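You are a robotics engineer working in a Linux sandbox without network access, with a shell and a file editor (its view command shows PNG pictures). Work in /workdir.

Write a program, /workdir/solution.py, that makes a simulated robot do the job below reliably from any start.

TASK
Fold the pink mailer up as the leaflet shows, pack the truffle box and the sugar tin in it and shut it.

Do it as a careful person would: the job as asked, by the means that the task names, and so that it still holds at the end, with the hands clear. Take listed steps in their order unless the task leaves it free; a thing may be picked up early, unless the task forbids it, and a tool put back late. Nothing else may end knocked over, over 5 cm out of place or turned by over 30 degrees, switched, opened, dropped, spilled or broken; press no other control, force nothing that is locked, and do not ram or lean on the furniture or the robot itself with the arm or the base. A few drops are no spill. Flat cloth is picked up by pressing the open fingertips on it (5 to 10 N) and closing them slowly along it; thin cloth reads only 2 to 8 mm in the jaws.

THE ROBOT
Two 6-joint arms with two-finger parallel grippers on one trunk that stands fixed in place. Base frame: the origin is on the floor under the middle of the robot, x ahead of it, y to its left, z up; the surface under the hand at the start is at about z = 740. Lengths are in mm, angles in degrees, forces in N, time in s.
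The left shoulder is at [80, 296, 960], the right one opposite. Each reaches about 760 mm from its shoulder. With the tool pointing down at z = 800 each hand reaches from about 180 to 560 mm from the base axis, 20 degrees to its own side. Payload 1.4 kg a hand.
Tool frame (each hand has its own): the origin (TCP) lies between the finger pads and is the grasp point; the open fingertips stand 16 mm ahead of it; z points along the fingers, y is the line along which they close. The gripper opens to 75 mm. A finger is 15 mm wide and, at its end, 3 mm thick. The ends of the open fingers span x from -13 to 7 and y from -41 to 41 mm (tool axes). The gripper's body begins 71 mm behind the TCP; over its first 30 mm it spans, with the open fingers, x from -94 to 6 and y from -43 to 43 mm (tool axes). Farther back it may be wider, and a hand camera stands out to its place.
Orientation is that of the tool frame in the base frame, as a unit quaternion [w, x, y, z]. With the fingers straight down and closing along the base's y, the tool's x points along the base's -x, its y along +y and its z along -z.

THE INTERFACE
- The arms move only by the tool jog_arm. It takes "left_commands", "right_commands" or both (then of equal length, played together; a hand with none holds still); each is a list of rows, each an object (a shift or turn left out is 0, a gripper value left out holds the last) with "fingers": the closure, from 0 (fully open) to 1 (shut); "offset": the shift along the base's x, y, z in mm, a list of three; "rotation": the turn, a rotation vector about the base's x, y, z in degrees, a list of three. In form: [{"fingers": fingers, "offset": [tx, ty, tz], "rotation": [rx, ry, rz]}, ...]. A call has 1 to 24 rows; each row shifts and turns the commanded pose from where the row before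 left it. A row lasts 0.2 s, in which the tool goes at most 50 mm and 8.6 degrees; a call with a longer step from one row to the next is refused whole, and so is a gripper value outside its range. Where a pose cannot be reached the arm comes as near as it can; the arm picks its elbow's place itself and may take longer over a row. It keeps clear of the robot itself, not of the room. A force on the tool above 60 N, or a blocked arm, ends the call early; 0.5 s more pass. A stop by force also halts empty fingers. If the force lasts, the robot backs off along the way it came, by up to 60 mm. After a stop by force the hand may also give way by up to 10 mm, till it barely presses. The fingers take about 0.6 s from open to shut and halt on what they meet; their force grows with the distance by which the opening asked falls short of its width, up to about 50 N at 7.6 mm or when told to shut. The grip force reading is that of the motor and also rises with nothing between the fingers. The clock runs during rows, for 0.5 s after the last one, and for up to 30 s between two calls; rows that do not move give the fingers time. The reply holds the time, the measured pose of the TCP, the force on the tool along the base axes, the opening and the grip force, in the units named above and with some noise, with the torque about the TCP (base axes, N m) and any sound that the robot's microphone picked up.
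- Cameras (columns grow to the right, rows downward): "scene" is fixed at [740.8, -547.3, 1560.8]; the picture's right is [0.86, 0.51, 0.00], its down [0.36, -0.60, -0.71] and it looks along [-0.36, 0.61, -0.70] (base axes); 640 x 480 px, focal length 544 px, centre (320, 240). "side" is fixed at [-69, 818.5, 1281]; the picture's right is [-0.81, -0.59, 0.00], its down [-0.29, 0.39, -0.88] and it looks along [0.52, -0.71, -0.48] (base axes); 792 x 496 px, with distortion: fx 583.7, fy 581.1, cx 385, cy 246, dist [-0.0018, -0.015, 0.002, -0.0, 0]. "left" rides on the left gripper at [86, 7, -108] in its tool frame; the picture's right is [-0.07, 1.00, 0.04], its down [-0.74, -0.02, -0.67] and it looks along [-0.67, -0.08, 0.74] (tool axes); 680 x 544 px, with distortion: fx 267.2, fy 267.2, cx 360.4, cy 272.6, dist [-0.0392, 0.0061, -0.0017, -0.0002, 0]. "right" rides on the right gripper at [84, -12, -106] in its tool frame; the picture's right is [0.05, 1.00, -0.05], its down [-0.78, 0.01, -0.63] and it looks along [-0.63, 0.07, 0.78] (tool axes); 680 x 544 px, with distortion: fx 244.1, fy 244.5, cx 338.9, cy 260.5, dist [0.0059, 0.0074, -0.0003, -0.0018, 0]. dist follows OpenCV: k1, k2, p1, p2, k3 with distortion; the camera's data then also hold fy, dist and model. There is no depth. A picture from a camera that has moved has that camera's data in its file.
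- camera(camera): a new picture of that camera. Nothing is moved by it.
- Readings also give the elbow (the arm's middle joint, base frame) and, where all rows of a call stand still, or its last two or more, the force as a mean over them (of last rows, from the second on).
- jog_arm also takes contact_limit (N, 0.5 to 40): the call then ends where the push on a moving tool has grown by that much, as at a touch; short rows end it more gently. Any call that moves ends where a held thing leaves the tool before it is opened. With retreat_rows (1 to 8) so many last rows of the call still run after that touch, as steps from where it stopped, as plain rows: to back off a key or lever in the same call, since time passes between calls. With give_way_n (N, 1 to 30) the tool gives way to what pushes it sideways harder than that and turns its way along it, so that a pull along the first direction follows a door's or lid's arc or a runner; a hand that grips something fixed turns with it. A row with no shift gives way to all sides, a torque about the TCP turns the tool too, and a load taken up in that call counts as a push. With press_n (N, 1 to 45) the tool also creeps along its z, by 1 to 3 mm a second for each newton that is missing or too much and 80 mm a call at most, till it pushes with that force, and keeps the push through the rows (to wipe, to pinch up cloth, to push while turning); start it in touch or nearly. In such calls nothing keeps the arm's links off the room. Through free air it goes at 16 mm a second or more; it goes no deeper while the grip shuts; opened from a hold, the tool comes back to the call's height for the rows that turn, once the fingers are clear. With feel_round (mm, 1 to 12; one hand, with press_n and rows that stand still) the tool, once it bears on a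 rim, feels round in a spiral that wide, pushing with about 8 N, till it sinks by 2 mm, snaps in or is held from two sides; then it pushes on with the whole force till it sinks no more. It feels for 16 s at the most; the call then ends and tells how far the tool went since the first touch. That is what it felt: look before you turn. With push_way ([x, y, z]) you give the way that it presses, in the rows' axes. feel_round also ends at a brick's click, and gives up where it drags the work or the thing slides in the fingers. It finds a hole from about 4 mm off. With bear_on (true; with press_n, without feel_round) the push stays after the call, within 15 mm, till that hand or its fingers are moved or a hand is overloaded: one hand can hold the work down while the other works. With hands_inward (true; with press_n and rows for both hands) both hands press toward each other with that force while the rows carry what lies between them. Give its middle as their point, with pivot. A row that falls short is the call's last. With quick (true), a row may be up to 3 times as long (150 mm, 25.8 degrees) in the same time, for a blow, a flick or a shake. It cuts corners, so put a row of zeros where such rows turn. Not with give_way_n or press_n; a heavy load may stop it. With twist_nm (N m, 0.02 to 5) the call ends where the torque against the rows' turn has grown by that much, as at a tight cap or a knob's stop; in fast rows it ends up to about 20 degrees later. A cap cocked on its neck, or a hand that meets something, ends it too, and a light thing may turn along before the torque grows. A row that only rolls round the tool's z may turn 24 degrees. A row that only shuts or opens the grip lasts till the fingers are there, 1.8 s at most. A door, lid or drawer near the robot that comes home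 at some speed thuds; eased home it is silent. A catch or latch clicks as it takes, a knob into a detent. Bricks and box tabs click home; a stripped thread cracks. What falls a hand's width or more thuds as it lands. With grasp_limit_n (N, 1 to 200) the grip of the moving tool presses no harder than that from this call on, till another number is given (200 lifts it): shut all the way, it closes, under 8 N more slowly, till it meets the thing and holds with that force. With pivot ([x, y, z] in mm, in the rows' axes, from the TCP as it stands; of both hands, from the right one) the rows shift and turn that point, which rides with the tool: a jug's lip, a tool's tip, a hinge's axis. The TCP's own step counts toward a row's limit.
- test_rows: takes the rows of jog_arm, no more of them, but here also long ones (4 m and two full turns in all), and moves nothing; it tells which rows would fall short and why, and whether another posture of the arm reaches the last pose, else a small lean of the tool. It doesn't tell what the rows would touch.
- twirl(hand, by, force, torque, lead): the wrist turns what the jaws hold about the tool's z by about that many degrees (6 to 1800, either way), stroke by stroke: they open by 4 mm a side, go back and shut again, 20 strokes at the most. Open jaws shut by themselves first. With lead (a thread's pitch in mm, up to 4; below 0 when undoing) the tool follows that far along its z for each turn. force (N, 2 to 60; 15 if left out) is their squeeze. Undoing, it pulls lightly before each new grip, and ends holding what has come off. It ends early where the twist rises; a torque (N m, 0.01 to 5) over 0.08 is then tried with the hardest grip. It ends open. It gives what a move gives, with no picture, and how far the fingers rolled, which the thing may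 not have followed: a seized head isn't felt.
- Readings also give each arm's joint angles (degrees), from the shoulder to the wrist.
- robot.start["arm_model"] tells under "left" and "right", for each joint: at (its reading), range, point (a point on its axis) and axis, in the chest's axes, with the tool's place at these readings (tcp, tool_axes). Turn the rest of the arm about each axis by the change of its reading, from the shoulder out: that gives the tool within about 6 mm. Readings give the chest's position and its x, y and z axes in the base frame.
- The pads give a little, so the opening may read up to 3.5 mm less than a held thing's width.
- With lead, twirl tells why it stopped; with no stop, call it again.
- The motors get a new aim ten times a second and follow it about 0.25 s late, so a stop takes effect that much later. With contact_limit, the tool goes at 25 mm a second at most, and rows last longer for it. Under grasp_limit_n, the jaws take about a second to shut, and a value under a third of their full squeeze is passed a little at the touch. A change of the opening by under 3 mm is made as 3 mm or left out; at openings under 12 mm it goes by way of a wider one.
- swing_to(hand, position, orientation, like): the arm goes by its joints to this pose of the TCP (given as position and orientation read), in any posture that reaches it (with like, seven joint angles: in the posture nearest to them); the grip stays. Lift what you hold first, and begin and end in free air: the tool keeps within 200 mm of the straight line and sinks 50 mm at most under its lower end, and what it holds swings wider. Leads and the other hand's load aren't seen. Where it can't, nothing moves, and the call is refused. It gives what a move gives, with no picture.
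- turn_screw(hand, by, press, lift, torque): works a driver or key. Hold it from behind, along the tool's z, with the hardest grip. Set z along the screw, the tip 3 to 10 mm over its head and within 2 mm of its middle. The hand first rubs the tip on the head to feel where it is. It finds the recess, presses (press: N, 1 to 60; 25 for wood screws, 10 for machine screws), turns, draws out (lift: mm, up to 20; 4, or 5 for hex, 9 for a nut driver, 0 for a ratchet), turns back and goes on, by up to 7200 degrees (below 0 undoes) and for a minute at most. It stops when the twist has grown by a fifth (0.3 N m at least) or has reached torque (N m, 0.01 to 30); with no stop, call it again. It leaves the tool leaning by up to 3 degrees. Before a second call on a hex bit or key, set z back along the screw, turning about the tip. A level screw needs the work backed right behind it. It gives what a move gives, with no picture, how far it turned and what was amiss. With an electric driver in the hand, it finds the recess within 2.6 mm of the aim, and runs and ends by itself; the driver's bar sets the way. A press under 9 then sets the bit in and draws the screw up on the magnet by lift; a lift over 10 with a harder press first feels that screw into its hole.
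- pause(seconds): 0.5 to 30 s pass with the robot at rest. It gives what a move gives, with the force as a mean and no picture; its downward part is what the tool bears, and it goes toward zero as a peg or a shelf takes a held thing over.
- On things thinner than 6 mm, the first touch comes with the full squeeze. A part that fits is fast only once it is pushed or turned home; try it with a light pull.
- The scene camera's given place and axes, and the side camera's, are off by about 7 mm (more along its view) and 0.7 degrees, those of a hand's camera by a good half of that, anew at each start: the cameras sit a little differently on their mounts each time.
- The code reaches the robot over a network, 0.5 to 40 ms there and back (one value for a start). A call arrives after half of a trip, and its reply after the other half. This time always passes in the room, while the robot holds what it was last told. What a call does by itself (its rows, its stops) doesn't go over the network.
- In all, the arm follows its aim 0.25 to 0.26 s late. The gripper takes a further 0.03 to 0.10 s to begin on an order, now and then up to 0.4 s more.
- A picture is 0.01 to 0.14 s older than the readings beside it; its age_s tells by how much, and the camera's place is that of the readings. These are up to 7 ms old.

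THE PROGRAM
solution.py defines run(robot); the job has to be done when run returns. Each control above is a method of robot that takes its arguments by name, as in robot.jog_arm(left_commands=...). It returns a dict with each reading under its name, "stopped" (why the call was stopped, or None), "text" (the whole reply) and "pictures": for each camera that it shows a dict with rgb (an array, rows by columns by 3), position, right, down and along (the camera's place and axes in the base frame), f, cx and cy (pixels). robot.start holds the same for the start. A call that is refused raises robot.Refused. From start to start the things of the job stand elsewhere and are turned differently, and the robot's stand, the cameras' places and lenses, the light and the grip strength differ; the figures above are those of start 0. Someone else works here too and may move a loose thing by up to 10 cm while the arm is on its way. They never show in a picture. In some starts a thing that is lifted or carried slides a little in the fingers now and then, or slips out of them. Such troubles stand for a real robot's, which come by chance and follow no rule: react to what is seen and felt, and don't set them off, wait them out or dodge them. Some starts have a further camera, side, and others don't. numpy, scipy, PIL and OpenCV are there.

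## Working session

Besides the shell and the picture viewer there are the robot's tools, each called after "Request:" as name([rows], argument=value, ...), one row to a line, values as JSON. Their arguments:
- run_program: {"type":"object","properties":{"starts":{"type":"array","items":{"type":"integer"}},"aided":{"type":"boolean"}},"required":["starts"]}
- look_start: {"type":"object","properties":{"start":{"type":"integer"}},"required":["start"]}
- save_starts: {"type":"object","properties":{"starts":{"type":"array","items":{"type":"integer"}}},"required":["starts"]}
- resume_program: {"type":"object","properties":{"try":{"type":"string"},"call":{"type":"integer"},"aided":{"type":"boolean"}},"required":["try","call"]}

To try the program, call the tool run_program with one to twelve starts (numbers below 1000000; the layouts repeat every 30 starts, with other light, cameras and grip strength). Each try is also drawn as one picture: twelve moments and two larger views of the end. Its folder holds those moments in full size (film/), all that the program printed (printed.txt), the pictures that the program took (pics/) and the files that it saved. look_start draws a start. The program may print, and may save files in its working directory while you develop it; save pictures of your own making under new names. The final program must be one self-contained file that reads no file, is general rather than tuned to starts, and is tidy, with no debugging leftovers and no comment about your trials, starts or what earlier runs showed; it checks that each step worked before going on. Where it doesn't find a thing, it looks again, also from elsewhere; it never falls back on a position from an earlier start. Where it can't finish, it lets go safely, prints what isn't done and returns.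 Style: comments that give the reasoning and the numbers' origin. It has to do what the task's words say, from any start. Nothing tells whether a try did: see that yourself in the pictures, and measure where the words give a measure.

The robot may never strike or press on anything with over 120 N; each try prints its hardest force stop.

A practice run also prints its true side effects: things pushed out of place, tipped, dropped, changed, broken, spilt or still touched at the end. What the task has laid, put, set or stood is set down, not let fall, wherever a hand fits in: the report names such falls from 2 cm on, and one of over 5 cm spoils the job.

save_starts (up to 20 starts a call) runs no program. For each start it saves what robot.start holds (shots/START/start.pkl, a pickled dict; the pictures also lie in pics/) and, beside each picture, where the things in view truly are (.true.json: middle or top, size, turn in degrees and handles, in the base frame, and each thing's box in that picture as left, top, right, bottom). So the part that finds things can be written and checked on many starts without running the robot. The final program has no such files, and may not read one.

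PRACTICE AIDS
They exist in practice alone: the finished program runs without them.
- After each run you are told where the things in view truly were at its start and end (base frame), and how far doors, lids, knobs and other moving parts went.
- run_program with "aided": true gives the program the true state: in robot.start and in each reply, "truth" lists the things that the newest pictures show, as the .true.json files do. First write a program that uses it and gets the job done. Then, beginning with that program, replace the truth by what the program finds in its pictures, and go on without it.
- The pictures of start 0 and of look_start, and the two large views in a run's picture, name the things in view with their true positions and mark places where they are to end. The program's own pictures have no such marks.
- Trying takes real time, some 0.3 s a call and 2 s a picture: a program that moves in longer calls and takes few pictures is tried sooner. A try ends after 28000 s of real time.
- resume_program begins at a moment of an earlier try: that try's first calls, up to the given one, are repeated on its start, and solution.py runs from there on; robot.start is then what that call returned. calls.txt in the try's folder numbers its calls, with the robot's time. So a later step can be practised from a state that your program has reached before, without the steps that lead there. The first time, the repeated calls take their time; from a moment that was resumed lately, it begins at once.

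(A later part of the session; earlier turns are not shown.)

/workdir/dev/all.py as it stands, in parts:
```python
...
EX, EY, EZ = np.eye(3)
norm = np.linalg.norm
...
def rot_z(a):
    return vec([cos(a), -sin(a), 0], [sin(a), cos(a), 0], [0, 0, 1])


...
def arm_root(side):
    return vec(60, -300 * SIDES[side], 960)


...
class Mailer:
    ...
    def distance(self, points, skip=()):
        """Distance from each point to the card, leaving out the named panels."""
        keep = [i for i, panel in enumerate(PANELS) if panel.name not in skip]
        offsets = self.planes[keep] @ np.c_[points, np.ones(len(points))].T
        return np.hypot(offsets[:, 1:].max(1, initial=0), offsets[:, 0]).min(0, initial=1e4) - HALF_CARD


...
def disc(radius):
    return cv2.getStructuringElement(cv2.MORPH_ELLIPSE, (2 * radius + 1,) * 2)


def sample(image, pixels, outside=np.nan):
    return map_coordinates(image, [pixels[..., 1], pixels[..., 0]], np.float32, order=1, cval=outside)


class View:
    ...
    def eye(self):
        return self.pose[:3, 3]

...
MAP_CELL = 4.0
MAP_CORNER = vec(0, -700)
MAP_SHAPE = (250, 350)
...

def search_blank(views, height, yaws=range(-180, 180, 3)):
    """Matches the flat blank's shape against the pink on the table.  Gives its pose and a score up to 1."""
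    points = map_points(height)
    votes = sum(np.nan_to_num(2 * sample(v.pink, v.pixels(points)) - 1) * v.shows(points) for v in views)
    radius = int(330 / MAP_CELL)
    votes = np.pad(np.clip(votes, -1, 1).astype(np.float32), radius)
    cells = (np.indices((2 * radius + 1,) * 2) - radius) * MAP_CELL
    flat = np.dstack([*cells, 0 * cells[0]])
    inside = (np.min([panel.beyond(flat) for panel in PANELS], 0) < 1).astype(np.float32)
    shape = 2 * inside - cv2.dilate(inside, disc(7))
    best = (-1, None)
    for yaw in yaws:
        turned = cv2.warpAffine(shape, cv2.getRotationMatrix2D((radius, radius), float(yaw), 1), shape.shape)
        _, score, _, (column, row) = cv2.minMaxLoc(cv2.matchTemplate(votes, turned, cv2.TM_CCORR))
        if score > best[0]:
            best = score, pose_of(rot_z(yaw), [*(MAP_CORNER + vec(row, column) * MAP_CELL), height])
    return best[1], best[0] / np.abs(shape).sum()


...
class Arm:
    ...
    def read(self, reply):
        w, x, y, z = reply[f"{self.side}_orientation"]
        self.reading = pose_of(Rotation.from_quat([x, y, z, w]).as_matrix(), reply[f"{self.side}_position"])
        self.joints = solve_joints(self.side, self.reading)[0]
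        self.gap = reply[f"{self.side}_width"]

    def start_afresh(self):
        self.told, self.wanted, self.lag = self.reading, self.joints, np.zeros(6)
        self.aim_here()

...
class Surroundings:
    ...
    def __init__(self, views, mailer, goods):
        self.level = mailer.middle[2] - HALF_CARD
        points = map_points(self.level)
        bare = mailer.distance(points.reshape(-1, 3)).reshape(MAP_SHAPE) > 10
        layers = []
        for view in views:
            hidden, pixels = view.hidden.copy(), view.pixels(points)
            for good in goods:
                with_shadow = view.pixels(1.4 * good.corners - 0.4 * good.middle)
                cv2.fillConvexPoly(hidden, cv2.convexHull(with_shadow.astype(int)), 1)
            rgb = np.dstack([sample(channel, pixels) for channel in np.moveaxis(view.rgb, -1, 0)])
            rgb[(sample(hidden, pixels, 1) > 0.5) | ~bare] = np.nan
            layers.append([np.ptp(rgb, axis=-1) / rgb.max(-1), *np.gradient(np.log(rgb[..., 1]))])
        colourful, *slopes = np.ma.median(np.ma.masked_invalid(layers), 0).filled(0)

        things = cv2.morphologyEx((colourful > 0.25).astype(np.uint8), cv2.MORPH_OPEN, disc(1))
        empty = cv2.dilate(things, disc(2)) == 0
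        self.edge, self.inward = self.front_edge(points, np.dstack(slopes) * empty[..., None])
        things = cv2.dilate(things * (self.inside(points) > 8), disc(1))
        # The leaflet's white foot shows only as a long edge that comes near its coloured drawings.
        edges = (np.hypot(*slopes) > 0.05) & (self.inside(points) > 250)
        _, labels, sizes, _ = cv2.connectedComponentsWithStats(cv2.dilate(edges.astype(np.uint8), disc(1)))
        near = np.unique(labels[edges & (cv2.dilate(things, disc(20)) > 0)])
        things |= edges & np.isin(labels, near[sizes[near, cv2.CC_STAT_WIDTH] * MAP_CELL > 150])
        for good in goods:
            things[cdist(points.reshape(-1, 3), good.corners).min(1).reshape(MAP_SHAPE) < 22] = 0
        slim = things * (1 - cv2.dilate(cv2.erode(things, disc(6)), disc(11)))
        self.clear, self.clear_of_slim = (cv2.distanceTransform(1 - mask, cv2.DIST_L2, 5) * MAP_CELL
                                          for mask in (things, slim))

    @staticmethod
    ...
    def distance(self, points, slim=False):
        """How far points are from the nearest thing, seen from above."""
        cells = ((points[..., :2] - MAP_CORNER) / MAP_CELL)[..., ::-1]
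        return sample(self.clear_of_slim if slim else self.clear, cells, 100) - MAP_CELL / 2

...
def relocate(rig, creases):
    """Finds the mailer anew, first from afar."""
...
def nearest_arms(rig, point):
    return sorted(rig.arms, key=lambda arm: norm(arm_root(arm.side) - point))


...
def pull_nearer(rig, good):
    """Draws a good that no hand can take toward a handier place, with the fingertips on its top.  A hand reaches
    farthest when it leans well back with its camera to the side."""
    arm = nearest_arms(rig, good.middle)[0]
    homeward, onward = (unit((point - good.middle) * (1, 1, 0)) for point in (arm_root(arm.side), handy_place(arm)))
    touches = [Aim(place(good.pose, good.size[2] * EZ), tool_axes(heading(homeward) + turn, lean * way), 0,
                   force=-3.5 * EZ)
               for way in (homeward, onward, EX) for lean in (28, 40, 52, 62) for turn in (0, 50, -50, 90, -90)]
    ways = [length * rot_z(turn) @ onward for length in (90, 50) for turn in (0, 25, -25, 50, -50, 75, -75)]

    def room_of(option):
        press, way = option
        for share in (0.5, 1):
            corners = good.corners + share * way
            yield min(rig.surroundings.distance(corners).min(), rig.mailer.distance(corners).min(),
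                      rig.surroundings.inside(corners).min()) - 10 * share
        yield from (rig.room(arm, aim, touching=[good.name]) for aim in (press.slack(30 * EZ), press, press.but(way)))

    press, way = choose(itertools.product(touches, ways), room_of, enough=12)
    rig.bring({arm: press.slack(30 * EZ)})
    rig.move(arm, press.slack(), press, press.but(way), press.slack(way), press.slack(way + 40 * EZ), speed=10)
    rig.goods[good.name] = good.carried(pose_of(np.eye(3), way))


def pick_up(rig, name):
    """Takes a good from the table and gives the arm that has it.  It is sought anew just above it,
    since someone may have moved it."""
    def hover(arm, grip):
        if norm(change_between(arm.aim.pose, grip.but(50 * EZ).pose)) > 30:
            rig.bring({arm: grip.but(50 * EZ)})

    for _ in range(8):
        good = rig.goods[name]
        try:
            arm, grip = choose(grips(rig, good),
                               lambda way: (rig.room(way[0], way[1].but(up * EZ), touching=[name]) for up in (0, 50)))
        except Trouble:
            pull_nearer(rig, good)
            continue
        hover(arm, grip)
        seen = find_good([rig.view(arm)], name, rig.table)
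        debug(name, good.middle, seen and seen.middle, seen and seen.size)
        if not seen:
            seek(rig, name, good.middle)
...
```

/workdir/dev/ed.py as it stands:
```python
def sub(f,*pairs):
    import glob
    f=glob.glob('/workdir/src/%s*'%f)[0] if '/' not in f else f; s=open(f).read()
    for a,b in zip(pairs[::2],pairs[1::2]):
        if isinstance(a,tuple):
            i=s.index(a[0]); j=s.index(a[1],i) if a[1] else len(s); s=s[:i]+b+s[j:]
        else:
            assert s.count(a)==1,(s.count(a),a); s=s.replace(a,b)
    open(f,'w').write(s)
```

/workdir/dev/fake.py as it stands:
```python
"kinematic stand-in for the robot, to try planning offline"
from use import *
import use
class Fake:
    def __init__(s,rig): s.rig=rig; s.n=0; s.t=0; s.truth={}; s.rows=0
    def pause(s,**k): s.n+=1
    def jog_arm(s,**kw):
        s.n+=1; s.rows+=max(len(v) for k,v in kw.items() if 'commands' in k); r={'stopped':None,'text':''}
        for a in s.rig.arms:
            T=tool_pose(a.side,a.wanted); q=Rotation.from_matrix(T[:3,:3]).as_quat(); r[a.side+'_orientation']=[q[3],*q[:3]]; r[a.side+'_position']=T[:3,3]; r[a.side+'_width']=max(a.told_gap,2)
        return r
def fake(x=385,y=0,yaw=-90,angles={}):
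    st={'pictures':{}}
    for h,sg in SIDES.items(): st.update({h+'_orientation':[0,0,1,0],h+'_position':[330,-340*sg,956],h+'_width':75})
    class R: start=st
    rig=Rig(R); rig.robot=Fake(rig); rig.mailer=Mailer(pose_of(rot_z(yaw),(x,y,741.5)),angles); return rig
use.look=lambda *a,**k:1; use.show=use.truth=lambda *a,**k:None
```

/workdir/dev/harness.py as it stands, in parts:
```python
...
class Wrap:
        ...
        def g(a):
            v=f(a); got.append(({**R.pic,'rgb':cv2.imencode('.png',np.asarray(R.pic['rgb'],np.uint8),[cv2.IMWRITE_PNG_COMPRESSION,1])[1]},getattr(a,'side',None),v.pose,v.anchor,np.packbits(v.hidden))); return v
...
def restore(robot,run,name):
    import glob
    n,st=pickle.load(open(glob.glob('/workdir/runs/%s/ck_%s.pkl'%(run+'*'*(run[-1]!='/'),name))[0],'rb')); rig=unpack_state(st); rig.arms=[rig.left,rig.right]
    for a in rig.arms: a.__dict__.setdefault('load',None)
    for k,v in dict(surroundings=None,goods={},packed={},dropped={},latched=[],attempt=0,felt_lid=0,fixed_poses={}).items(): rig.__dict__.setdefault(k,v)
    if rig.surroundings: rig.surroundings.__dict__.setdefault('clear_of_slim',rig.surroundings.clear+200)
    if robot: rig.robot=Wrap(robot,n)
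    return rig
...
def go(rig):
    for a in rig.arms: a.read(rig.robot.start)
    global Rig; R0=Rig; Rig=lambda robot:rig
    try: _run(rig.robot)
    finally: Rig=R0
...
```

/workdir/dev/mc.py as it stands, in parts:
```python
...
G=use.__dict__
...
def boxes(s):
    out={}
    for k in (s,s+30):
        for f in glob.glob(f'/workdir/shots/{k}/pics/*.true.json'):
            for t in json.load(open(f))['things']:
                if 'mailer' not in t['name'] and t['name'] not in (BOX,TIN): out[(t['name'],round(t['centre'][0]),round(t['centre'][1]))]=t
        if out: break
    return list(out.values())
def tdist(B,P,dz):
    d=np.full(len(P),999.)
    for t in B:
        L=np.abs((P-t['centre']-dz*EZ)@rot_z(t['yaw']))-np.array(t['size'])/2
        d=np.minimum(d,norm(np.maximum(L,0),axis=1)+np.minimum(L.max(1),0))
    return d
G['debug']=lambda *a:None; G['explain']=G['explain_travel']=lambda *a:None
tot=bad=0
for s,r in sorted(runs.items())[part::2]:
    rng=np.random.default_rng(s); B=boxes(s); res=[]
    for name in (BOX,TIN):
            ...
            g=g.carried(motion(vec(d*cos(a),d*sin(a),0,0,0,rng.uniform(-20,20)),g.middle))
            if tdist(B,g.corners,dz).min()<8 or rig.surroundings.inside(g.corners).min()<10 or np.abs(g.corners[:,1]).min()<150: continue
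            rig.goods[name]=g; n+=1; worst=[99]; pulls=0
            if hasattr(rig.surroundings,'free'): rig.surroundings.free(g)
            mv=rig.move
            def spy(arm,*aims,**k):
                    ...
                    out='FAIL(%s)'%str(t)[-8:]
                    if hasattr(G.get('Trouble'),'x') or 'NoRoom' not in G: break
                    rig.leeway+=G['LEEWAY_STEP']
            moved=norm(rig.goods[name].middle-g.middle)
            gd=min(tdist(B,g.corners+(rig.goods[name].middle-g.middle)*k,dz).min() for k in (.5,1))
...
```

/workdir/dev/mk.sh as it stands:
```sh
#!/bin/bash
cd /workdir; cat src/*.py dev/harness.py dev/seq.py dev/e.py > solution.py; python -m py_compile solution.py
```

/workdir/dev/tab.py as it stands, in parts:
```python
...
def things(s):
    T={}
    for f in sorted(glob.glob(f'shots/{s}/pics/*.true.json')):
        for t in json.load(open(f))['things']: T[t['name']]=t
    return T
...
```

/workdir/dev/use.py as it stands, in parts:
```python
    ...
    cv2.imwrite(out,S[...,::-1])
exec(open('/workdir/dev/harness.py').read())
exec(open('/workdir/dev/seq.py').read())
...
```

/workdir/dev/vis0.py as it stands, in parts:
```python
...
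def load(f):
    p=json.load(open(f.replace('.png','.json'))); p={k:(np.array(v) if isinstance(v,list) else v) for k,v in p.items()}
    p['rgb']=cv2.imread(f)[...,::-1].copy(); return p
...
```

```bash
cd /workdir/dev; cat > p.py <<'EOF'
from ed import sub
sub('c_', '''def search_blank(''', '''def map_pixels(points):
    return ((points[..., :2] - MAP_CORNER) / MAP_CELL)[..., ::-1]


def search_blank(''')
sub('f_', '''        things |= edges & np.isin(labels, near[sizes[near, cv2.CC_STAT_WIDTH] * MAP_CELL > 150])
        for good in goods:
            things[cdist(points.reshape(-1, 3), good.corners).min(1).reshape(MAP_SHAPE) < 22] = 0
        slim = things * (1 - cv2.dilate(cv2.erode(things, disc(6)), disc(11)))
        self.clear, self.clear_of_slim = (cv2.distanceTransform(1 - mask, cv2.DIST_L2, 5) * MAP_CELL
                                          for mask in (things, slim))
''', '''        self.things = things | edges & np.isin(labels, near[sizes[near, cv2.CC_STAT_WIDTH] * MAP_CELL > 150])
        self.leave_out(goods, 20)

    def leave_out(self, goods, margin):
        """The things' heights smear their outlines.  Where a good is seen to lie, the table must be free."""
        covered = np.zeros_like(self.things)
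        for good in goods:
            cv2.fillConvexPoly(covered, cv2.convexHull(map_pixels(good.corners).round().astype(int)), 1)
        self.things[cv2.dilate(covered, disc(round(margin / MAP_CELL))) > 0] = 0
        slim = self.things * (1 - cv2.dilate(cv2.erode(self.things, disc(6)), disc(11)))
        self.clear, self.clear_of_slim = (cv2.distanceTransform(1 - mask, cv2.DIST_L2, 5) * MAP_CELL
                                          for mask in (self.things, slim))
''',
'''        cells = ((points[..., :2] - MAP_CORNER) / MAP_CELL)[..., ::-1]
        return sample(self.clear_of_slim if slim else self.clear, cells, 100) - MAP_CELL / 2''',
'''        return sample(self.clear_of_slim if slim else self.clear, map_pixels(points), 100) - MAP_CELL / 2''')
sub('j1', '''    ways = [length * rot_z(turn) @ onward for length in (90, 50) for turn in (0, 25, -25, 50, -50, 75, -75)]
''', '''    ways = [length * rot_z(turn) @ onward for length in (90, 50) for turn in sorted(range(-125, 126, 25), key=abs)]
''',
'''        good = rig.goods[name]
        try:
''', '''        good = rig.goods[name]
        rig.surroundings.leave_out([good], 4 + 8 * rig.attempt)
        try:
''')
s=open('harness.py').read()
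s=s.replace("    if robot: rig.robot=Wrap(robot,n)","    if rig.surroundings: rig.surroundings.__dict__.setdefault('things',(rig.surroundings.clear==0).astype(np.uint8))\n    if robot: rig.robot=Wrap(robot,n)")
open('harness.py','w').write(s)
s=open('mc.py').read()
s=s.replace("B=boxes(s)","B=TH.get(s,[])").replace("tot=bad=0","tot=bad=0; TH=pickle.load(open('things.pkl','rb'))")
s=s.replace("            if hasattr(rig.surroundings,'free'): rig.surroundings.free(g)\n","")
s=s.replace("                    if hasattr(G.get('Trouble'),'x') or 'NoRoom' not in G: break\n                    rig.leeway+=G['LEEWAY_STEP']\n","")
s=s.replace("if tdist(B,g.corners,dz).min()<8 or","deep=sample(cv2.distanceTransform(((rig.surroundings.clear==0)&(rig.surroundings.clear_of_slim>0)).astype(np.uint8),cv2.DIST_L2,5)*4,map_pixels(g.corners),0).max()\n            if rig.surroundings.distance(g.corners).min()>15 and norm(g.middle[:2]-arm_root(nearest_arms(rig,g.middle)[0].side)[:2])<560: continue\n            if deep>7 or min(tdist(B,g.corners+k*EZ,dz).min() for k in (0,10))<6 or")
open('mc.py','w').write(s)
EOF
python p.py; (timeout 570 python mc.py 0 6 > o1.txt 2>&1 &); timeout 570 python mc.py 1 6 > o2.txt 2>&1; sleep 5; cat o1.txt o2.txt
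```

```text
0 142_start60 5 []
2 133_start62 11 []
4 142_start94 2 []
6 142_start66 7 []
8 124_start68 7 []
10 142_start70 6 []
12 151_start102 0 []
14 151_start74 6 []
16 133_start16 4 []
18 151_start108 12 []
20 133_start50 6 []
22 151_start82 12 []
24 150_start54 5 []
1 142_start91 6 []
3 142_start93 11 []
5 142_start65 1 []
7 142_start67 9 []
9 142_start69 11 []
11 151_start71 10 []
13 151_start73 12 []
15 151_start135 7 []
17 151_start77 4 []
19 151_start79 9 []
21 151_start111 5 []
23 133_start53 4 []
25 151_start85 2 []
27 151_start87 10 []
29 133_start29 12 ['tin(503,-329) ok pull0 true-5/6']
0 of 151
```

```bash
cd /workdir/dev; sleep 30; tail -4 o1.txt; grep -n "" ../runs/154_start206/calls.txt | sed -n 385,425p | cut -d: -f2 | tr '\n' ';'
```

```text
24 150_start54 5 []
26 155_start206 6 ['tin(687,-240) ok2 pull90 true7/24']
28 133_start28 13 []
0 of 142
385 756.6 s camera;386 762.3 s jog_arm;387 763.5 s jog_arm;388 769.3 s jog_arm;389 772.4 s jog_arm;390 772.4 s camera;391 772.4 s camera;392 773.6 s jog_arm;393 775.0 s jog_arm;394 776.3 s jog_arm;395 776.3 s camera;396 779.0 s jog_arm;397 780.0 s jog_arm;398 783.7 s jog_arm;399 785.4 s jog_arm;400 787.3 s jog_arm;401 787.3 s camera;402 787.4 s camera;403 793.4 s jog_arm;404 796.5 s jog_arm;405 796.5 s camera;406 797.5 s jog_arm;407 798.2 s jog_arm;408 803.8 s jog_arm;409 805.3 s jog_arm;410 809.4 s jog_arm;411 809.4 s camera;412 809.4 s camera;413 809.5 s camera;414 809.5 s camera;415 819.2 s jog_arm;416 821.8 s jog_arm;417 821.8 s camera;418 821.8 s camera;419 822.9 s jog_arm;420 823.6 s jog_arm;421 826.3 s jog_arm;422 829.1 s jog_arm;423 829.1 s camera;424 829.1 s camera;425 829.1 s camera;
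```

```bash
cd /workdir/dev; cat > e.py <<'EOF'
def main(robot):
    global UNTIL; UNTIL='pst'
    rig=restore(robot,'155_start206/','ptb')
    for a in rig.arms: a.read(robot.start); a.told_gap=a.gap; a.correction=np.eye(4); a.start_afresh()
    relocate(rig,[])
    go(rig)
EOF
./mk.sh
```

```text
(no output)
```

Request:
resume_program(try="154_start206", call=410, aided=true)

```text
start 206: the simulator could not run this start; take another
```

Request:
resume_program(try="154_start206", call=410)

```text
start 206: the program ran to its end; ended at 879 s after 35 calls; force stops 0; side effects: none; picture: runs/157_start206/film.png
truly, at the start (base frame, mm): pink mailer middle [439.0, 161.0, 740.0], turned -59.0 degrees; truffle box middle [465.0, 480.0, 749.0], turned -118.0 degrees; pink mailer inside top [443.0, 163.0, 741.0], turned -59.0 degrees; sugar tin middle [625.0, -194.0, 748.0], turned -128.0 degrees; pink mailer left front ear middle [301.0, 214.0, 740.0], turned to -0.0 degrees (shut 90.0, open 0.0); pink mailer left wall top middle [355.0, 302.0, 740.0], turned to -0.0 degrees (shut 90.0, open 0.0); pink mailer left outer wall middle [374.0, 270.0, 740.0], turned to -0.0 degrees (shut 90.0, open 0.0); pink mailer left inner wall middle [337.0, 333.0, 740.0], turned to -0.0 degrees (shut 90.0, open 0.0); pink mailer front wall middle [360.0, 114.0, 740.0], turned to 0.0 degrees (shut 90.0, open 0.0); pink mailer left back ear middle [458.0, 307.0, 740.0], turned to 0.0 degrees (shut 90.0, open 0.0); battery middle [497.0, -422.0, 753.0], turned -87.0 degrees; pink mailer back wall middle [519.0, 208.0, 740.0], turned to -0.0 degrees (shut 90.0, open 0.0); battery rest middle [518.0, -421.0, 746.0], turned -87.0 degrees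; battery middle [539.0, -420.0, 753.0], turned -87.0 degrees; pink mailer left lid wing middle [542.0, 347.0, 740.0], turned to 0.0 degrees (shut 90.0, open 0.0); pink mailer right front ear middle [420.0, 14.0, 740.0], turned to -0.0 degrees (shut 90.0, open 0.0)
truly, at the end (base frame, mm): pink mailer middle [440.0, 0.0, 740.0], turned -93.0 degrees; truffle box middle [473.0, 0.0, 752.0], turned 88.0 degrees; pink mailer inside top [444.0, -1.0, 741.0], turned -93.0 degrees; sugar tin middle [420.0, -15.0, 751.0], turned -143.0 degrees; pink mailer left wall top middle [445.0, 90.0, 807.0], turned to 92.9 degrees (shut 90.0, open 0.0); pink mailer left front ear middle [412.0, 91.0, 772.0], turned to 89.5 degrees (shut 90.0, open 0.0); pink mailer left outer wall middle [445.0, 93.0, 774.0], turned to 89.6 degrees (shut 90.0, open 0.0); pink mailer left lid wing middle [505.0, 104.0, 865.0], turned to 0.3 degrees (shut 90.0, open 0.0); pink mailer left inner wall middle [444.0, 86.0, 773.0], turned to 86.5 degrees (shut 90.0, open 0.0); pink mailer front wall middle [381.0, 2.0, 773.0], turned to 89.3 degrees (shut 90.0, open 0.0); pink mailer lid middle [500.0, -3.0, 864.0], turned to 0.6 degrees (shut 90.0, open 0.0); pink mailer right wall top middle [436.0, -91.0, 807.0], turned to 93.8 degrees (shut 90.0, open 0.0); pink mailer left back ear middle [477.0, 88.0, 772.0], turned to 89.5 degrees (shut 90.0, open 0.0); pink mailer right inner wall middle [436.0, -87.0, 773.0], turned to 85.6 degrees (shut 90.0, open 0.0); pink mailer right front ear middle [403.0, -89.0, 772.0], turned to 89.5 degrees (shut 90.0, open 0.0); pink mailer right outer wall middle [436.0, -94.0, 774.0], turned to 89.6 degrees (shut 90.0, open 0.0)
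truly, parts that move: pink mailer left front ear turns from 90 (shut) to 0 (open) degrees: -0 at the start, -77.6 to 149.7 on the way, 89.5 at the end; pink mailer left wall top turns from 90 (shut) to 0 (open) degrees: -0 at the start, -0.2 to 95 on the way, 92.9 at the end; pink mailer left outer wall turns from 90 (shut) to 0 (open) degrees: -0 at the start, -0 to 90.5 on the way, 89.6 at the end; pink mailer left inner wall turns from 90 (shut) to 0 (open) degrees: -0 at the start, -0.2 to 127 on the way, 86.5 at the end; pink mailer front wall turns from 90 (shut) to 0 (open) degrees: 0 at the start, 0 to 161 on the way, 89.3 at the end; pink mailer left back ear turns from 90 (shut) to 0 (open) degrees: 0 at the start, 0 to 158.5 on the way, 89.5 at the end; pink mailer back wall turns from 90 (shut) to 0 (open) degrees: -0 at the start, -0 to 89.4 on the way, 89.4 at the end; pink mailer left lid wing turns from 90 (shut) to 0 (open) degrees: 0 at the start, 0 to 0.4 on the way, 0.3 at the end
```

```bash
cd /workdir/dev; cut -c1-200 ../runs/157_start206/log.txt; python -c "
import cv2,numpy as np
ims=[]
for s in (201,202,203,204,205,207,208,209):
    im=cv2.imread('/workdir/runs/154_start%d/film.png'%s)
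    a=np.hstack([im[400:600,640:1280],cv2.resize(im[600:1000,700:1220],(260,200))]); cv2.putText(a,str(s),(3,190),0,.7,(0,255,255),2); ims.append(a)
cv2.imwrite('m.png',np.vstack([np.hstack(ims[i:i+2]) for i in range(0,8,2)]))"
```

```text
moved sugar tin [627.1 -197.8 747.1] [675.3 -206.7 746.9]
#526 look lr [438.6 -0.8] -92.8
== pack the sugar tin 0
 room -11 pick_up
TROUBLE the hands find no room run do_job act pack pick_up choose
sugar tin [642.1 -169.4 746.9] [645.5 -173. 746.9] [51.7 51.7 18.7]
 #533 r [161.5 215. 11.3] err [-0.5 -0. 0.3] push [0.2 -0.1 0.1] w 75.0
width 49.1
load [0.7 0.9 9.5] [1.1 0.1 8.3]
#541 look rl [439.5 -0.4] -92.6
 #542 near l [-89. -20.7 80.5] err [-1. 1.3 3.3] push [0.8 -0. -1.2] w 44.0
 #543 hold l [-88.9 -24.1 69.3] err [-1.9 -0.8 -0.7] push [0.5 0. -2.7] w 44.0
 #544 hold l [-86.3 -24.3 72.7] err [0.7 -1. 2.7] push [-0.3 -0.5 -17.7] w 44.0
load [1.1 0.1 8.3] [1.1 -0. 8.3]
 #546 r [16.3 -32.6 13.1] err [0.3 -1.2 2.5] push [0.2 0. -1.8] w 49.1
 #549 r [14.8 -12.7 13.3] err [-1.2 5.3 2.7] push [0.1 0.8 -0.4] w 49.1
#553 look rl [439.1 0.6] -92.6
```

View /workdir/dev/m.png

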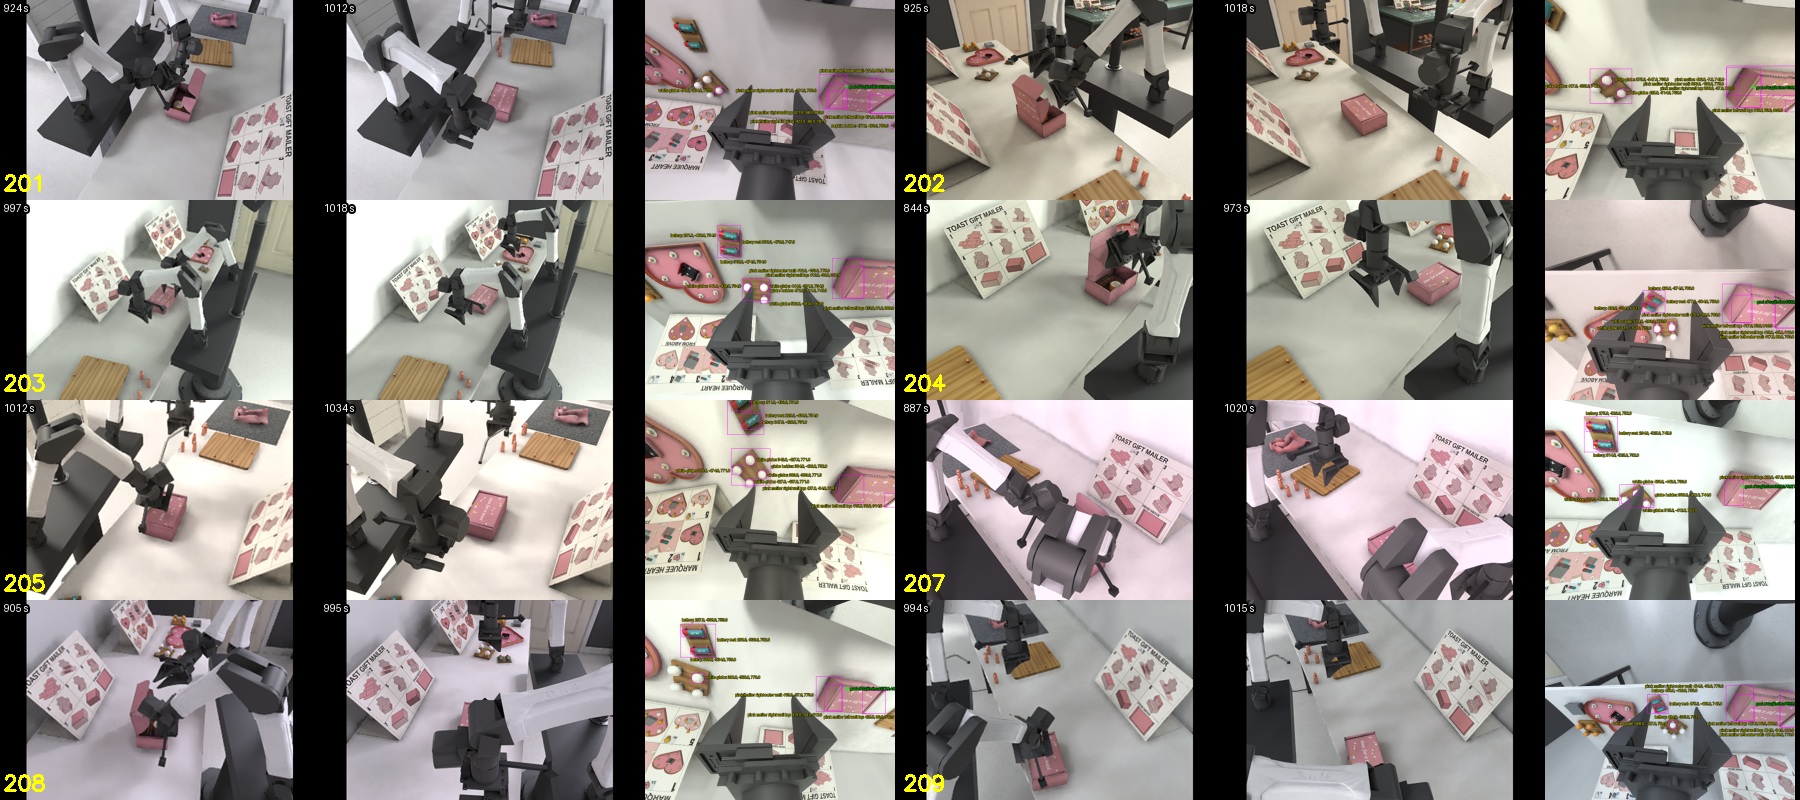

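```bash
cd /workdir/dev; echo 'def main(robot): go(Rig(Wrap(robot)))' > e.py; ./mk.sh; cat sm.sh; df -h /workdir | tail -1
```

```text
#!/bin/bash
# sm.sh RUN : troubles and last truth of each try
for r in /workdir/runs/$1*; do echo "-- ${r##*/} $(tail -1 $r/cks.txt)"; awk '/^==/{s=$0} /TROUBLE|^moved/{print s,"|",$0} /^== .* [1-9]$/{print}' $r/log.txt | cut -c1-170 | head -${2:-8}; grep TRUE $r/log.txt | tail -1 | cut -c1-150; done
/dev/vda        252G   11G   71G  13% /
```

Request:
run_program(starts=[210,211,212,213,214,215,216,217,218,219,220,221], aided=true)

```text
start 210: the program ran to its end; ended at 561 s after 305 calls; force stops 0; side effects: none; picture: runs/158_start210/film.png
truly, at the start (base frame, mm): pink mailer middle [398.0, 102.0, 742.0], turned -152.0 degrees; truffle box middle [396.0, 504.0, 751.0], turned -9.0 degrees; pink mailer inside top [399.0, 98.0, 743.0], turned -152.0 degrees; sugar tin middle [480.0, -221.0, 749.0], turned 160.0 degrees; battery middle [398.0, -325.0, 755.0], turned -138.0 degrees; battery middle [370.0, -294.0, 755.0], turned -138.0 degrees; battery rest middle [384.0, -310.0, 748.0], turned -138.0 degrees; pink mailer front wall middle [355.0, 183.0, 742.0], turned to 0.0 degrees (shut 90.0, open 0.0); pink mailer left front ear middle [458.0, 237.0, 742.0], turned to -0.0 degrees (shut 90.0, open 0.0); pink mailer right front ear middle [252.0, 128.0, 742.0], turned to -0.0 degrees (shut 90.0, open 0.0); pink mailer left outer wall middle [510.0, 161.0, 742.0], turned to -0.0 degrees (shut 90.0, open 0.0); pink mailer left wall top middle [543.0, 178.0, 742.0], turned to 0.0 degrees (shut 90.0, open 0.0); copper post middle [174.0, 538.0, 771.0], turned 13.0 degrees; white globe middle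 [573.0, -340.0, 766.0], turned 17.0 degrees; white globe middle [555.0, -281.0, 766.0], turned 17.0 degrees; pink mailer left inner wall middle [575.0, 195.0, 742.0], turned to 0.0 degrees (shut 90.0, open 0.0)
truly, at the end (base frame, mm): pink mailer middle [402.0, 33.0, 742.0], turned -92.0 degrees; truffle box middle [396.0, 504.0, 751.0], turned -9.0 degrees; pink mailer inside top [406.0, 32.0, 743.0], turned -92.0 degrees; sugar tin middle [433.0, -401.0, 749.0], turned -171.0 degrees; battery middle [370.0, -294.0, 755.0], turned -138.0 degrees; battery middle [398.0, -325.0, 755.0], turned -138.0 degrees; battery rest middle [384.0, -310.0, 748.0], turned -138.0 degrees; pink mailer left inner wall middle [408.0, 233.0, 742.0], turned to 0.7 degrees (shut 90.0, open 0.0); pink mailer left wall top middle [407.0, 196.0, 742.0], turned to 0.8 degrees (shut 90.0, open 0.0); pink mailer right inner wall middle [396.0, -168.0, 742.0], turned to 0.0 degrees (shut 90.0, open 0.0); pink mailer left front ear middle [373.0, 124.0, 773.0], turned to 87.5 degrees (shut 90.0, open 0.0); pink mailer left outer wall middle [406.0, 159.0, 742.0], turned to -0.2 degrees (shut 90.0, open 0.0); white globe middle [555.0, -281.0, 766.0], turned 17.0 degrees; white globe middle [573.0, -340.0, 766.0], turned 17.0 degrees; pink mailer right wall top middle [397.0, -131.0, 742.0], turned to 0.1 degrees (shut 90.0, open 0.0); copper post middle [174.0, 538.0, 771.0], turned 13.0 degrees
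truly, parts that move: pink mailer front wall turns from 90 (shut) to 0 (open) degrees: 0 at the start, 0 to 160.4 on the way, 92 at the end; pink mailer left front ear turns from 90 (shut) to 0 (open) degrees: -0 at the start, -75.7 to 148.7 on the way, 87.5 at the end; pink mailer right front ear turns from 90 (shut) to 0 (open) degrees: -0 at the start, -75.7 to -0 on the way, -42.3 at the end; pink mailer left outer wall turns from 90 (shut) to 0 (open) degrees: -0 at the start, -1.3 to 0.5 on the way, -0.2 at the end; pink mailer left wall top turns from 90 (shut) to 0 (open) degrees: 0 at the start, 0 to 0.8 on the way, 0.8 at the end; pink mailer left inner wall turns from 90 (shut) to 0 (open) degrees: 0 at the start, 0 to 0.7 on the way, 0.7 at the end; pink mailer right lid wing turns from 90 (shut) to 0 (open) degrees: 0 at the start, 0 to 1.1 on the way, 1.1 at the end; pink mailer right outer wall turns from 90 (shut) to 0 (open) degrees: -0 at the start, -0.1 to 0.5 on the way, 0 at the end
Could not fold the right front ear: the hands find no room.
Could not fold the right front ear: the hands find no room.
Could not fold the right front ear: the hands find no room.
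Could not fold the right front ear: the hands find no room.
Could not fold the right front ear: the hands find no room.
Giving up: 5 attempts to fold the right front ear have failed. Not done: fold the right front ear, lift the left inner wall, lift the right inner wall, raise the left outer wall, raise the right outer wall, close the right side, close the left side, pack the truffle box, pack the sugar tin, fold the right lid wing, fold the left lid wing, fold the tuck flap, tuck in the lid, press home the lid.

start 211: the program ran to its end; ended at 1021 s after 564 calls; force stops 0; side effects: none; picture: runs/158_start211/film.png
truly, at the start (base frame, mm): pink mailer middle [374.0, 33.0, 742.0], turned -112.0 degrees; truffle box middle [504.0, 359.0, 752.0], turned 179.0 degrees; pink mailer inside top [378.0, 31.0, 744.0], turned -112.0 degrees; sugar tin middle [428.0, -298.0, 750.0], turned -97.0 degrees; copper post middle [254.0, 591.0, 772.0], turned -5.0 degrees; copper post middle [305.0, 462.0, 772.0], turned 39.0 degrees; copper post middle [284.0, 633.0, 772.0], turned 34.0 degrees; pink mailer right wall top middle [313.0, -119.0, 742.0], turned to 0.0 degrees (shut 90.0, open 0.0); pink mailer right inner wall middle [299.0, -153.0, 742.0], turned to 0.0 degrees (shut 90.0, open 0.0); pink mailer right outer wall middle [327.0, -85.0, 742.0], turned to -0.0 degrees (shut 90.0, open 0.0); pink mailer right front ear middle [246.0, -41.0, 742.0], turned to -0.0 degrees (shut 90.0, open 0.0); copper post middle [254.0, 685.0, 772.0], turned -27.0 degrees; pink mailer right back ear middle [415.0, -109.0, 742.0], turned to 0.0 degrees (shut 90.0, open 0.0); napkin holder middle [491.0, 589.0, 756.0], turned -52.0 degrees; pink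 mailer front wall middle [289.0, 67.0, 742.0], turned to 0.0 degrees (shut 90.0, open 0.0); pink mailer back wall middle [460.0, -2.0, 742.0], turned to -0.0 degrees (shut 90.0, open 0.0)
truly, at the end (base frame, mm): pink mailer middle [405.0, -9.0, 742.0], turned -90.0 degrees; truffle box middle [441.0, 4.0, 755.0], turned 90.0 degrees; pink mailer inside top [409.0, -9.0, 744.0], turned -90.0 degrees; sugar tin middle [393.0, -24.0, 753.0], turned -69.0 degrees; white globe middle [418.0, -408.0, 766.0], turned 20.0 degrees; copper post middle [305.0, 462.0, 772.0], turned 39.0 degrees; white globe middle [476.0, -387.0, 766.0], turned 20.0 degrees; white globe middle [439.0, -465.0, 766.0], turned 20.0 degrees; globe holder middle [457.0, -426.0, 747.0], turned -70.0 degrees; white globe middle [496.0, -444.0, 766.0], turned 20.0 degrees; battery middle [268.0, -509.0, 756.0], turned -109.0 degrees; battery middle [307.0, -523.0, 756.0], turned -109.0 degrees; battery rest middle [288.0, -516.0, 748.0], turned -109.0 degrees; pink mailer right wall top middle [405.0, -100.0, 809.0], turned to 93.1 degrees (shut 90.0, open 0.0); pink mailer right front ear middle [372.0, -99.0, 775.0], turned to 89.5 degrees (shut 90.0, open 0.0); pink mailer right outer wall middle [405.0, -103.0, 776.0], turned to 89.6 degrees (shut 90.0, open 0.0)
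truly, parts that move: pink mailer right wall top turns from 90 (shut) to 0 (open) degrees: 0 at the start, -0.8 to 94.9 on the way, 93.1 at the end; pink mailer right inner wall turns from 90 (shut) to 0 (open) degrees: 0 at the start, 0 to 127.6 on the way, 86.3 at the end; pink mailer right outer wall turns from 90 (shut) to 0 (open) degrees: -0 at the start, -0 to 90.5 on the way, 89.6 at the end; pink mailer right front ear turns from 90 (shut) to 0 (open) degrees: -0 at the start, -77 to 149.5 on the way, 89.5 at the end; pink mailer right back ear turns from 90 (shut) to 0 (open) degrees: 0 at the start, 0 to 157.5 on the way, 89.5 at the end; pink mailer front wall turns from 90 (shut) to 0 (open) degrees: 0 at the start, 0 to 160.8 on the way, 89 at the end; pink mailer back wall turns from 90 (shut) to 0 (open) degrees: -0 at the start, -2.7 to 91.1 on the way, 90.6 at the end; pink mailer left front ear turns from 90 (shut) to 0 (open) degrees: -0 at the start, -77 to 149.4 on the way, 89.5 at the end
The mailer is folded, packed and shut.

start 212: the program ran to its end; ended at 1026 s after 561 calls; force stops 0; side effects: none; picture: runs/158_start212/film.png
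truly, at the start (base frame, mm): pink mailer middle [419.0, 180.0, 744.0], turned -77.0 degrees; truffle box middle [478.0, 496.0, 753.0], turned -2.0 degrees; pink mailer inside top [423.0, 181.0, 745.0], turned -77.0 degrees; sugar tin middle [639.0, -12.0, 752.0], turned 31.0 degrees; copper post middle [307.0, 606.0, 773.0], turned 22.0 degrees; copper post middle [304.0, 693.0, 773.0], turned 24.0 degrees; copper post middle [315.0, 537.0, 773.0], turned 53.0 degrees; battery middle [407.0, -342.0, 757.0], turned -131.0 degrees; battery middle [437.0, -368.0, 757.0], turned -131.0 degrees; battery rest middle [422.0, -355.0, 750.0], turned -131.0 degrees; copper post middle [290.0, 792.0, 773.0], turned -53.0 degrees; white globe middle [515.0, -338.0, 767.0], turned -54.0 degrees; white globe middle [549.0, -386.0, 767.0], turned -54.0 degrees; white globe middle [562.0, -304.0, 767.0], turned -54.0 degrees; globe holder middle [556.0, -345.0, 748.0], turned -144.0 degrees; white globe middle [597.0, -352.0, 767.0], turned -54.0 degrees
truly, at the end (base frame, mm): pink mailer middle [422.0, 0.0, 744.0], turned -94.0 degrees; truffle box middle [457.0, 1.0, 756.0], turned -94.0 degrees; pink mailer inside top [426.0, -1.0, 745.0], turned -94.0 degrees; sugar tin middle [409.0, -13.0, 755.0], turned 52.0 degrees; battery middle [407.0, -342.0, 757.0], turned -131.0 degrees; battery middle [437.0, -368.0, 757.0], turned -131.0 degrees; battery rest middle [422.0, -355.0, 750.0], turned -131.0 degrees; white globe middle [515.0, -338.0, 767.0], turned -54.0 degrees; copper post middle [315.0, 537.0, 773.0], turned 53.0 degrees; white globe middle [549.0, -386.0, 767.0], turned -54.0 degrees; white globe middle [562.0, -304.0, 767.0], turned -54.0 degrees;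 pink mailer right wall top middle [416.0, -90.0, 811.0], turned to 90.7 degrees (shut 90.0, open 0.0); pink mailer left wall top middle [428.0, 90.0, 811.0], turned to 93.7 degrees (shut 90.0, open 0.0); globe holder middle [556.0, -345.0, 748.0], turned -144.0 degrees; pink mailer left front ear middle [395.0, 92.0, 776.0], turned to 89.5 degrees (shut 90.0, open 0.0); pink mailer right front ear middle [383.0, -88.0, 776.0], turned to 89.5 degrees (shut 90.0, open 0.0)
truly, parts that move: pink mailer left wall top turns from 90 (shut) to 0 (open) degrees: -0 at the start, -0 to 94.9 on the way, 93.7 at the end; pink mailer left inner wall turns from 90 (shut) to 0 (open) degrees: -0 at the start, -0 to 127.7 on the way, 85.6 at the end; pink mailer left outer wall turns from 90 (shut) to 0 (open) degrees: -0 at the start, -0 to 90.5 on the way, 89.6 at the end; pink mailer left front ear turns from 90 (shut) to 0 (open) degrees: -0 at the start, -76.5 to 150 on the way, 89.5 at the end; pink mailer left back ear turns from 90 (shut) to 0 (open) degrees: 0 at the start, 0 to 159.4 on the way, 89.5 at the end; pink mailer front wall turns from 90 (shut) to 0 (open) degrees: 0 at the start, 0 to 160.7 on the way, 89.4 at the end; pink mailer back wall turns from 90 (shut) to 0 (open) degrees: -0 at the start, -2.7 to 90.8 on the way, 90.8 at the end; pink mailer right front ear turns from 90 (shut) to 0 (open) degrees: -0 at the start, -76.5 to 150 on the way, 89.5 at the end
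The mailer is folded, packed and shut.

start 213: the program ran to its end; ended at 1019 s after 570 calls; force stops 0; side effects: none; picture: runs/158_start213/film.png
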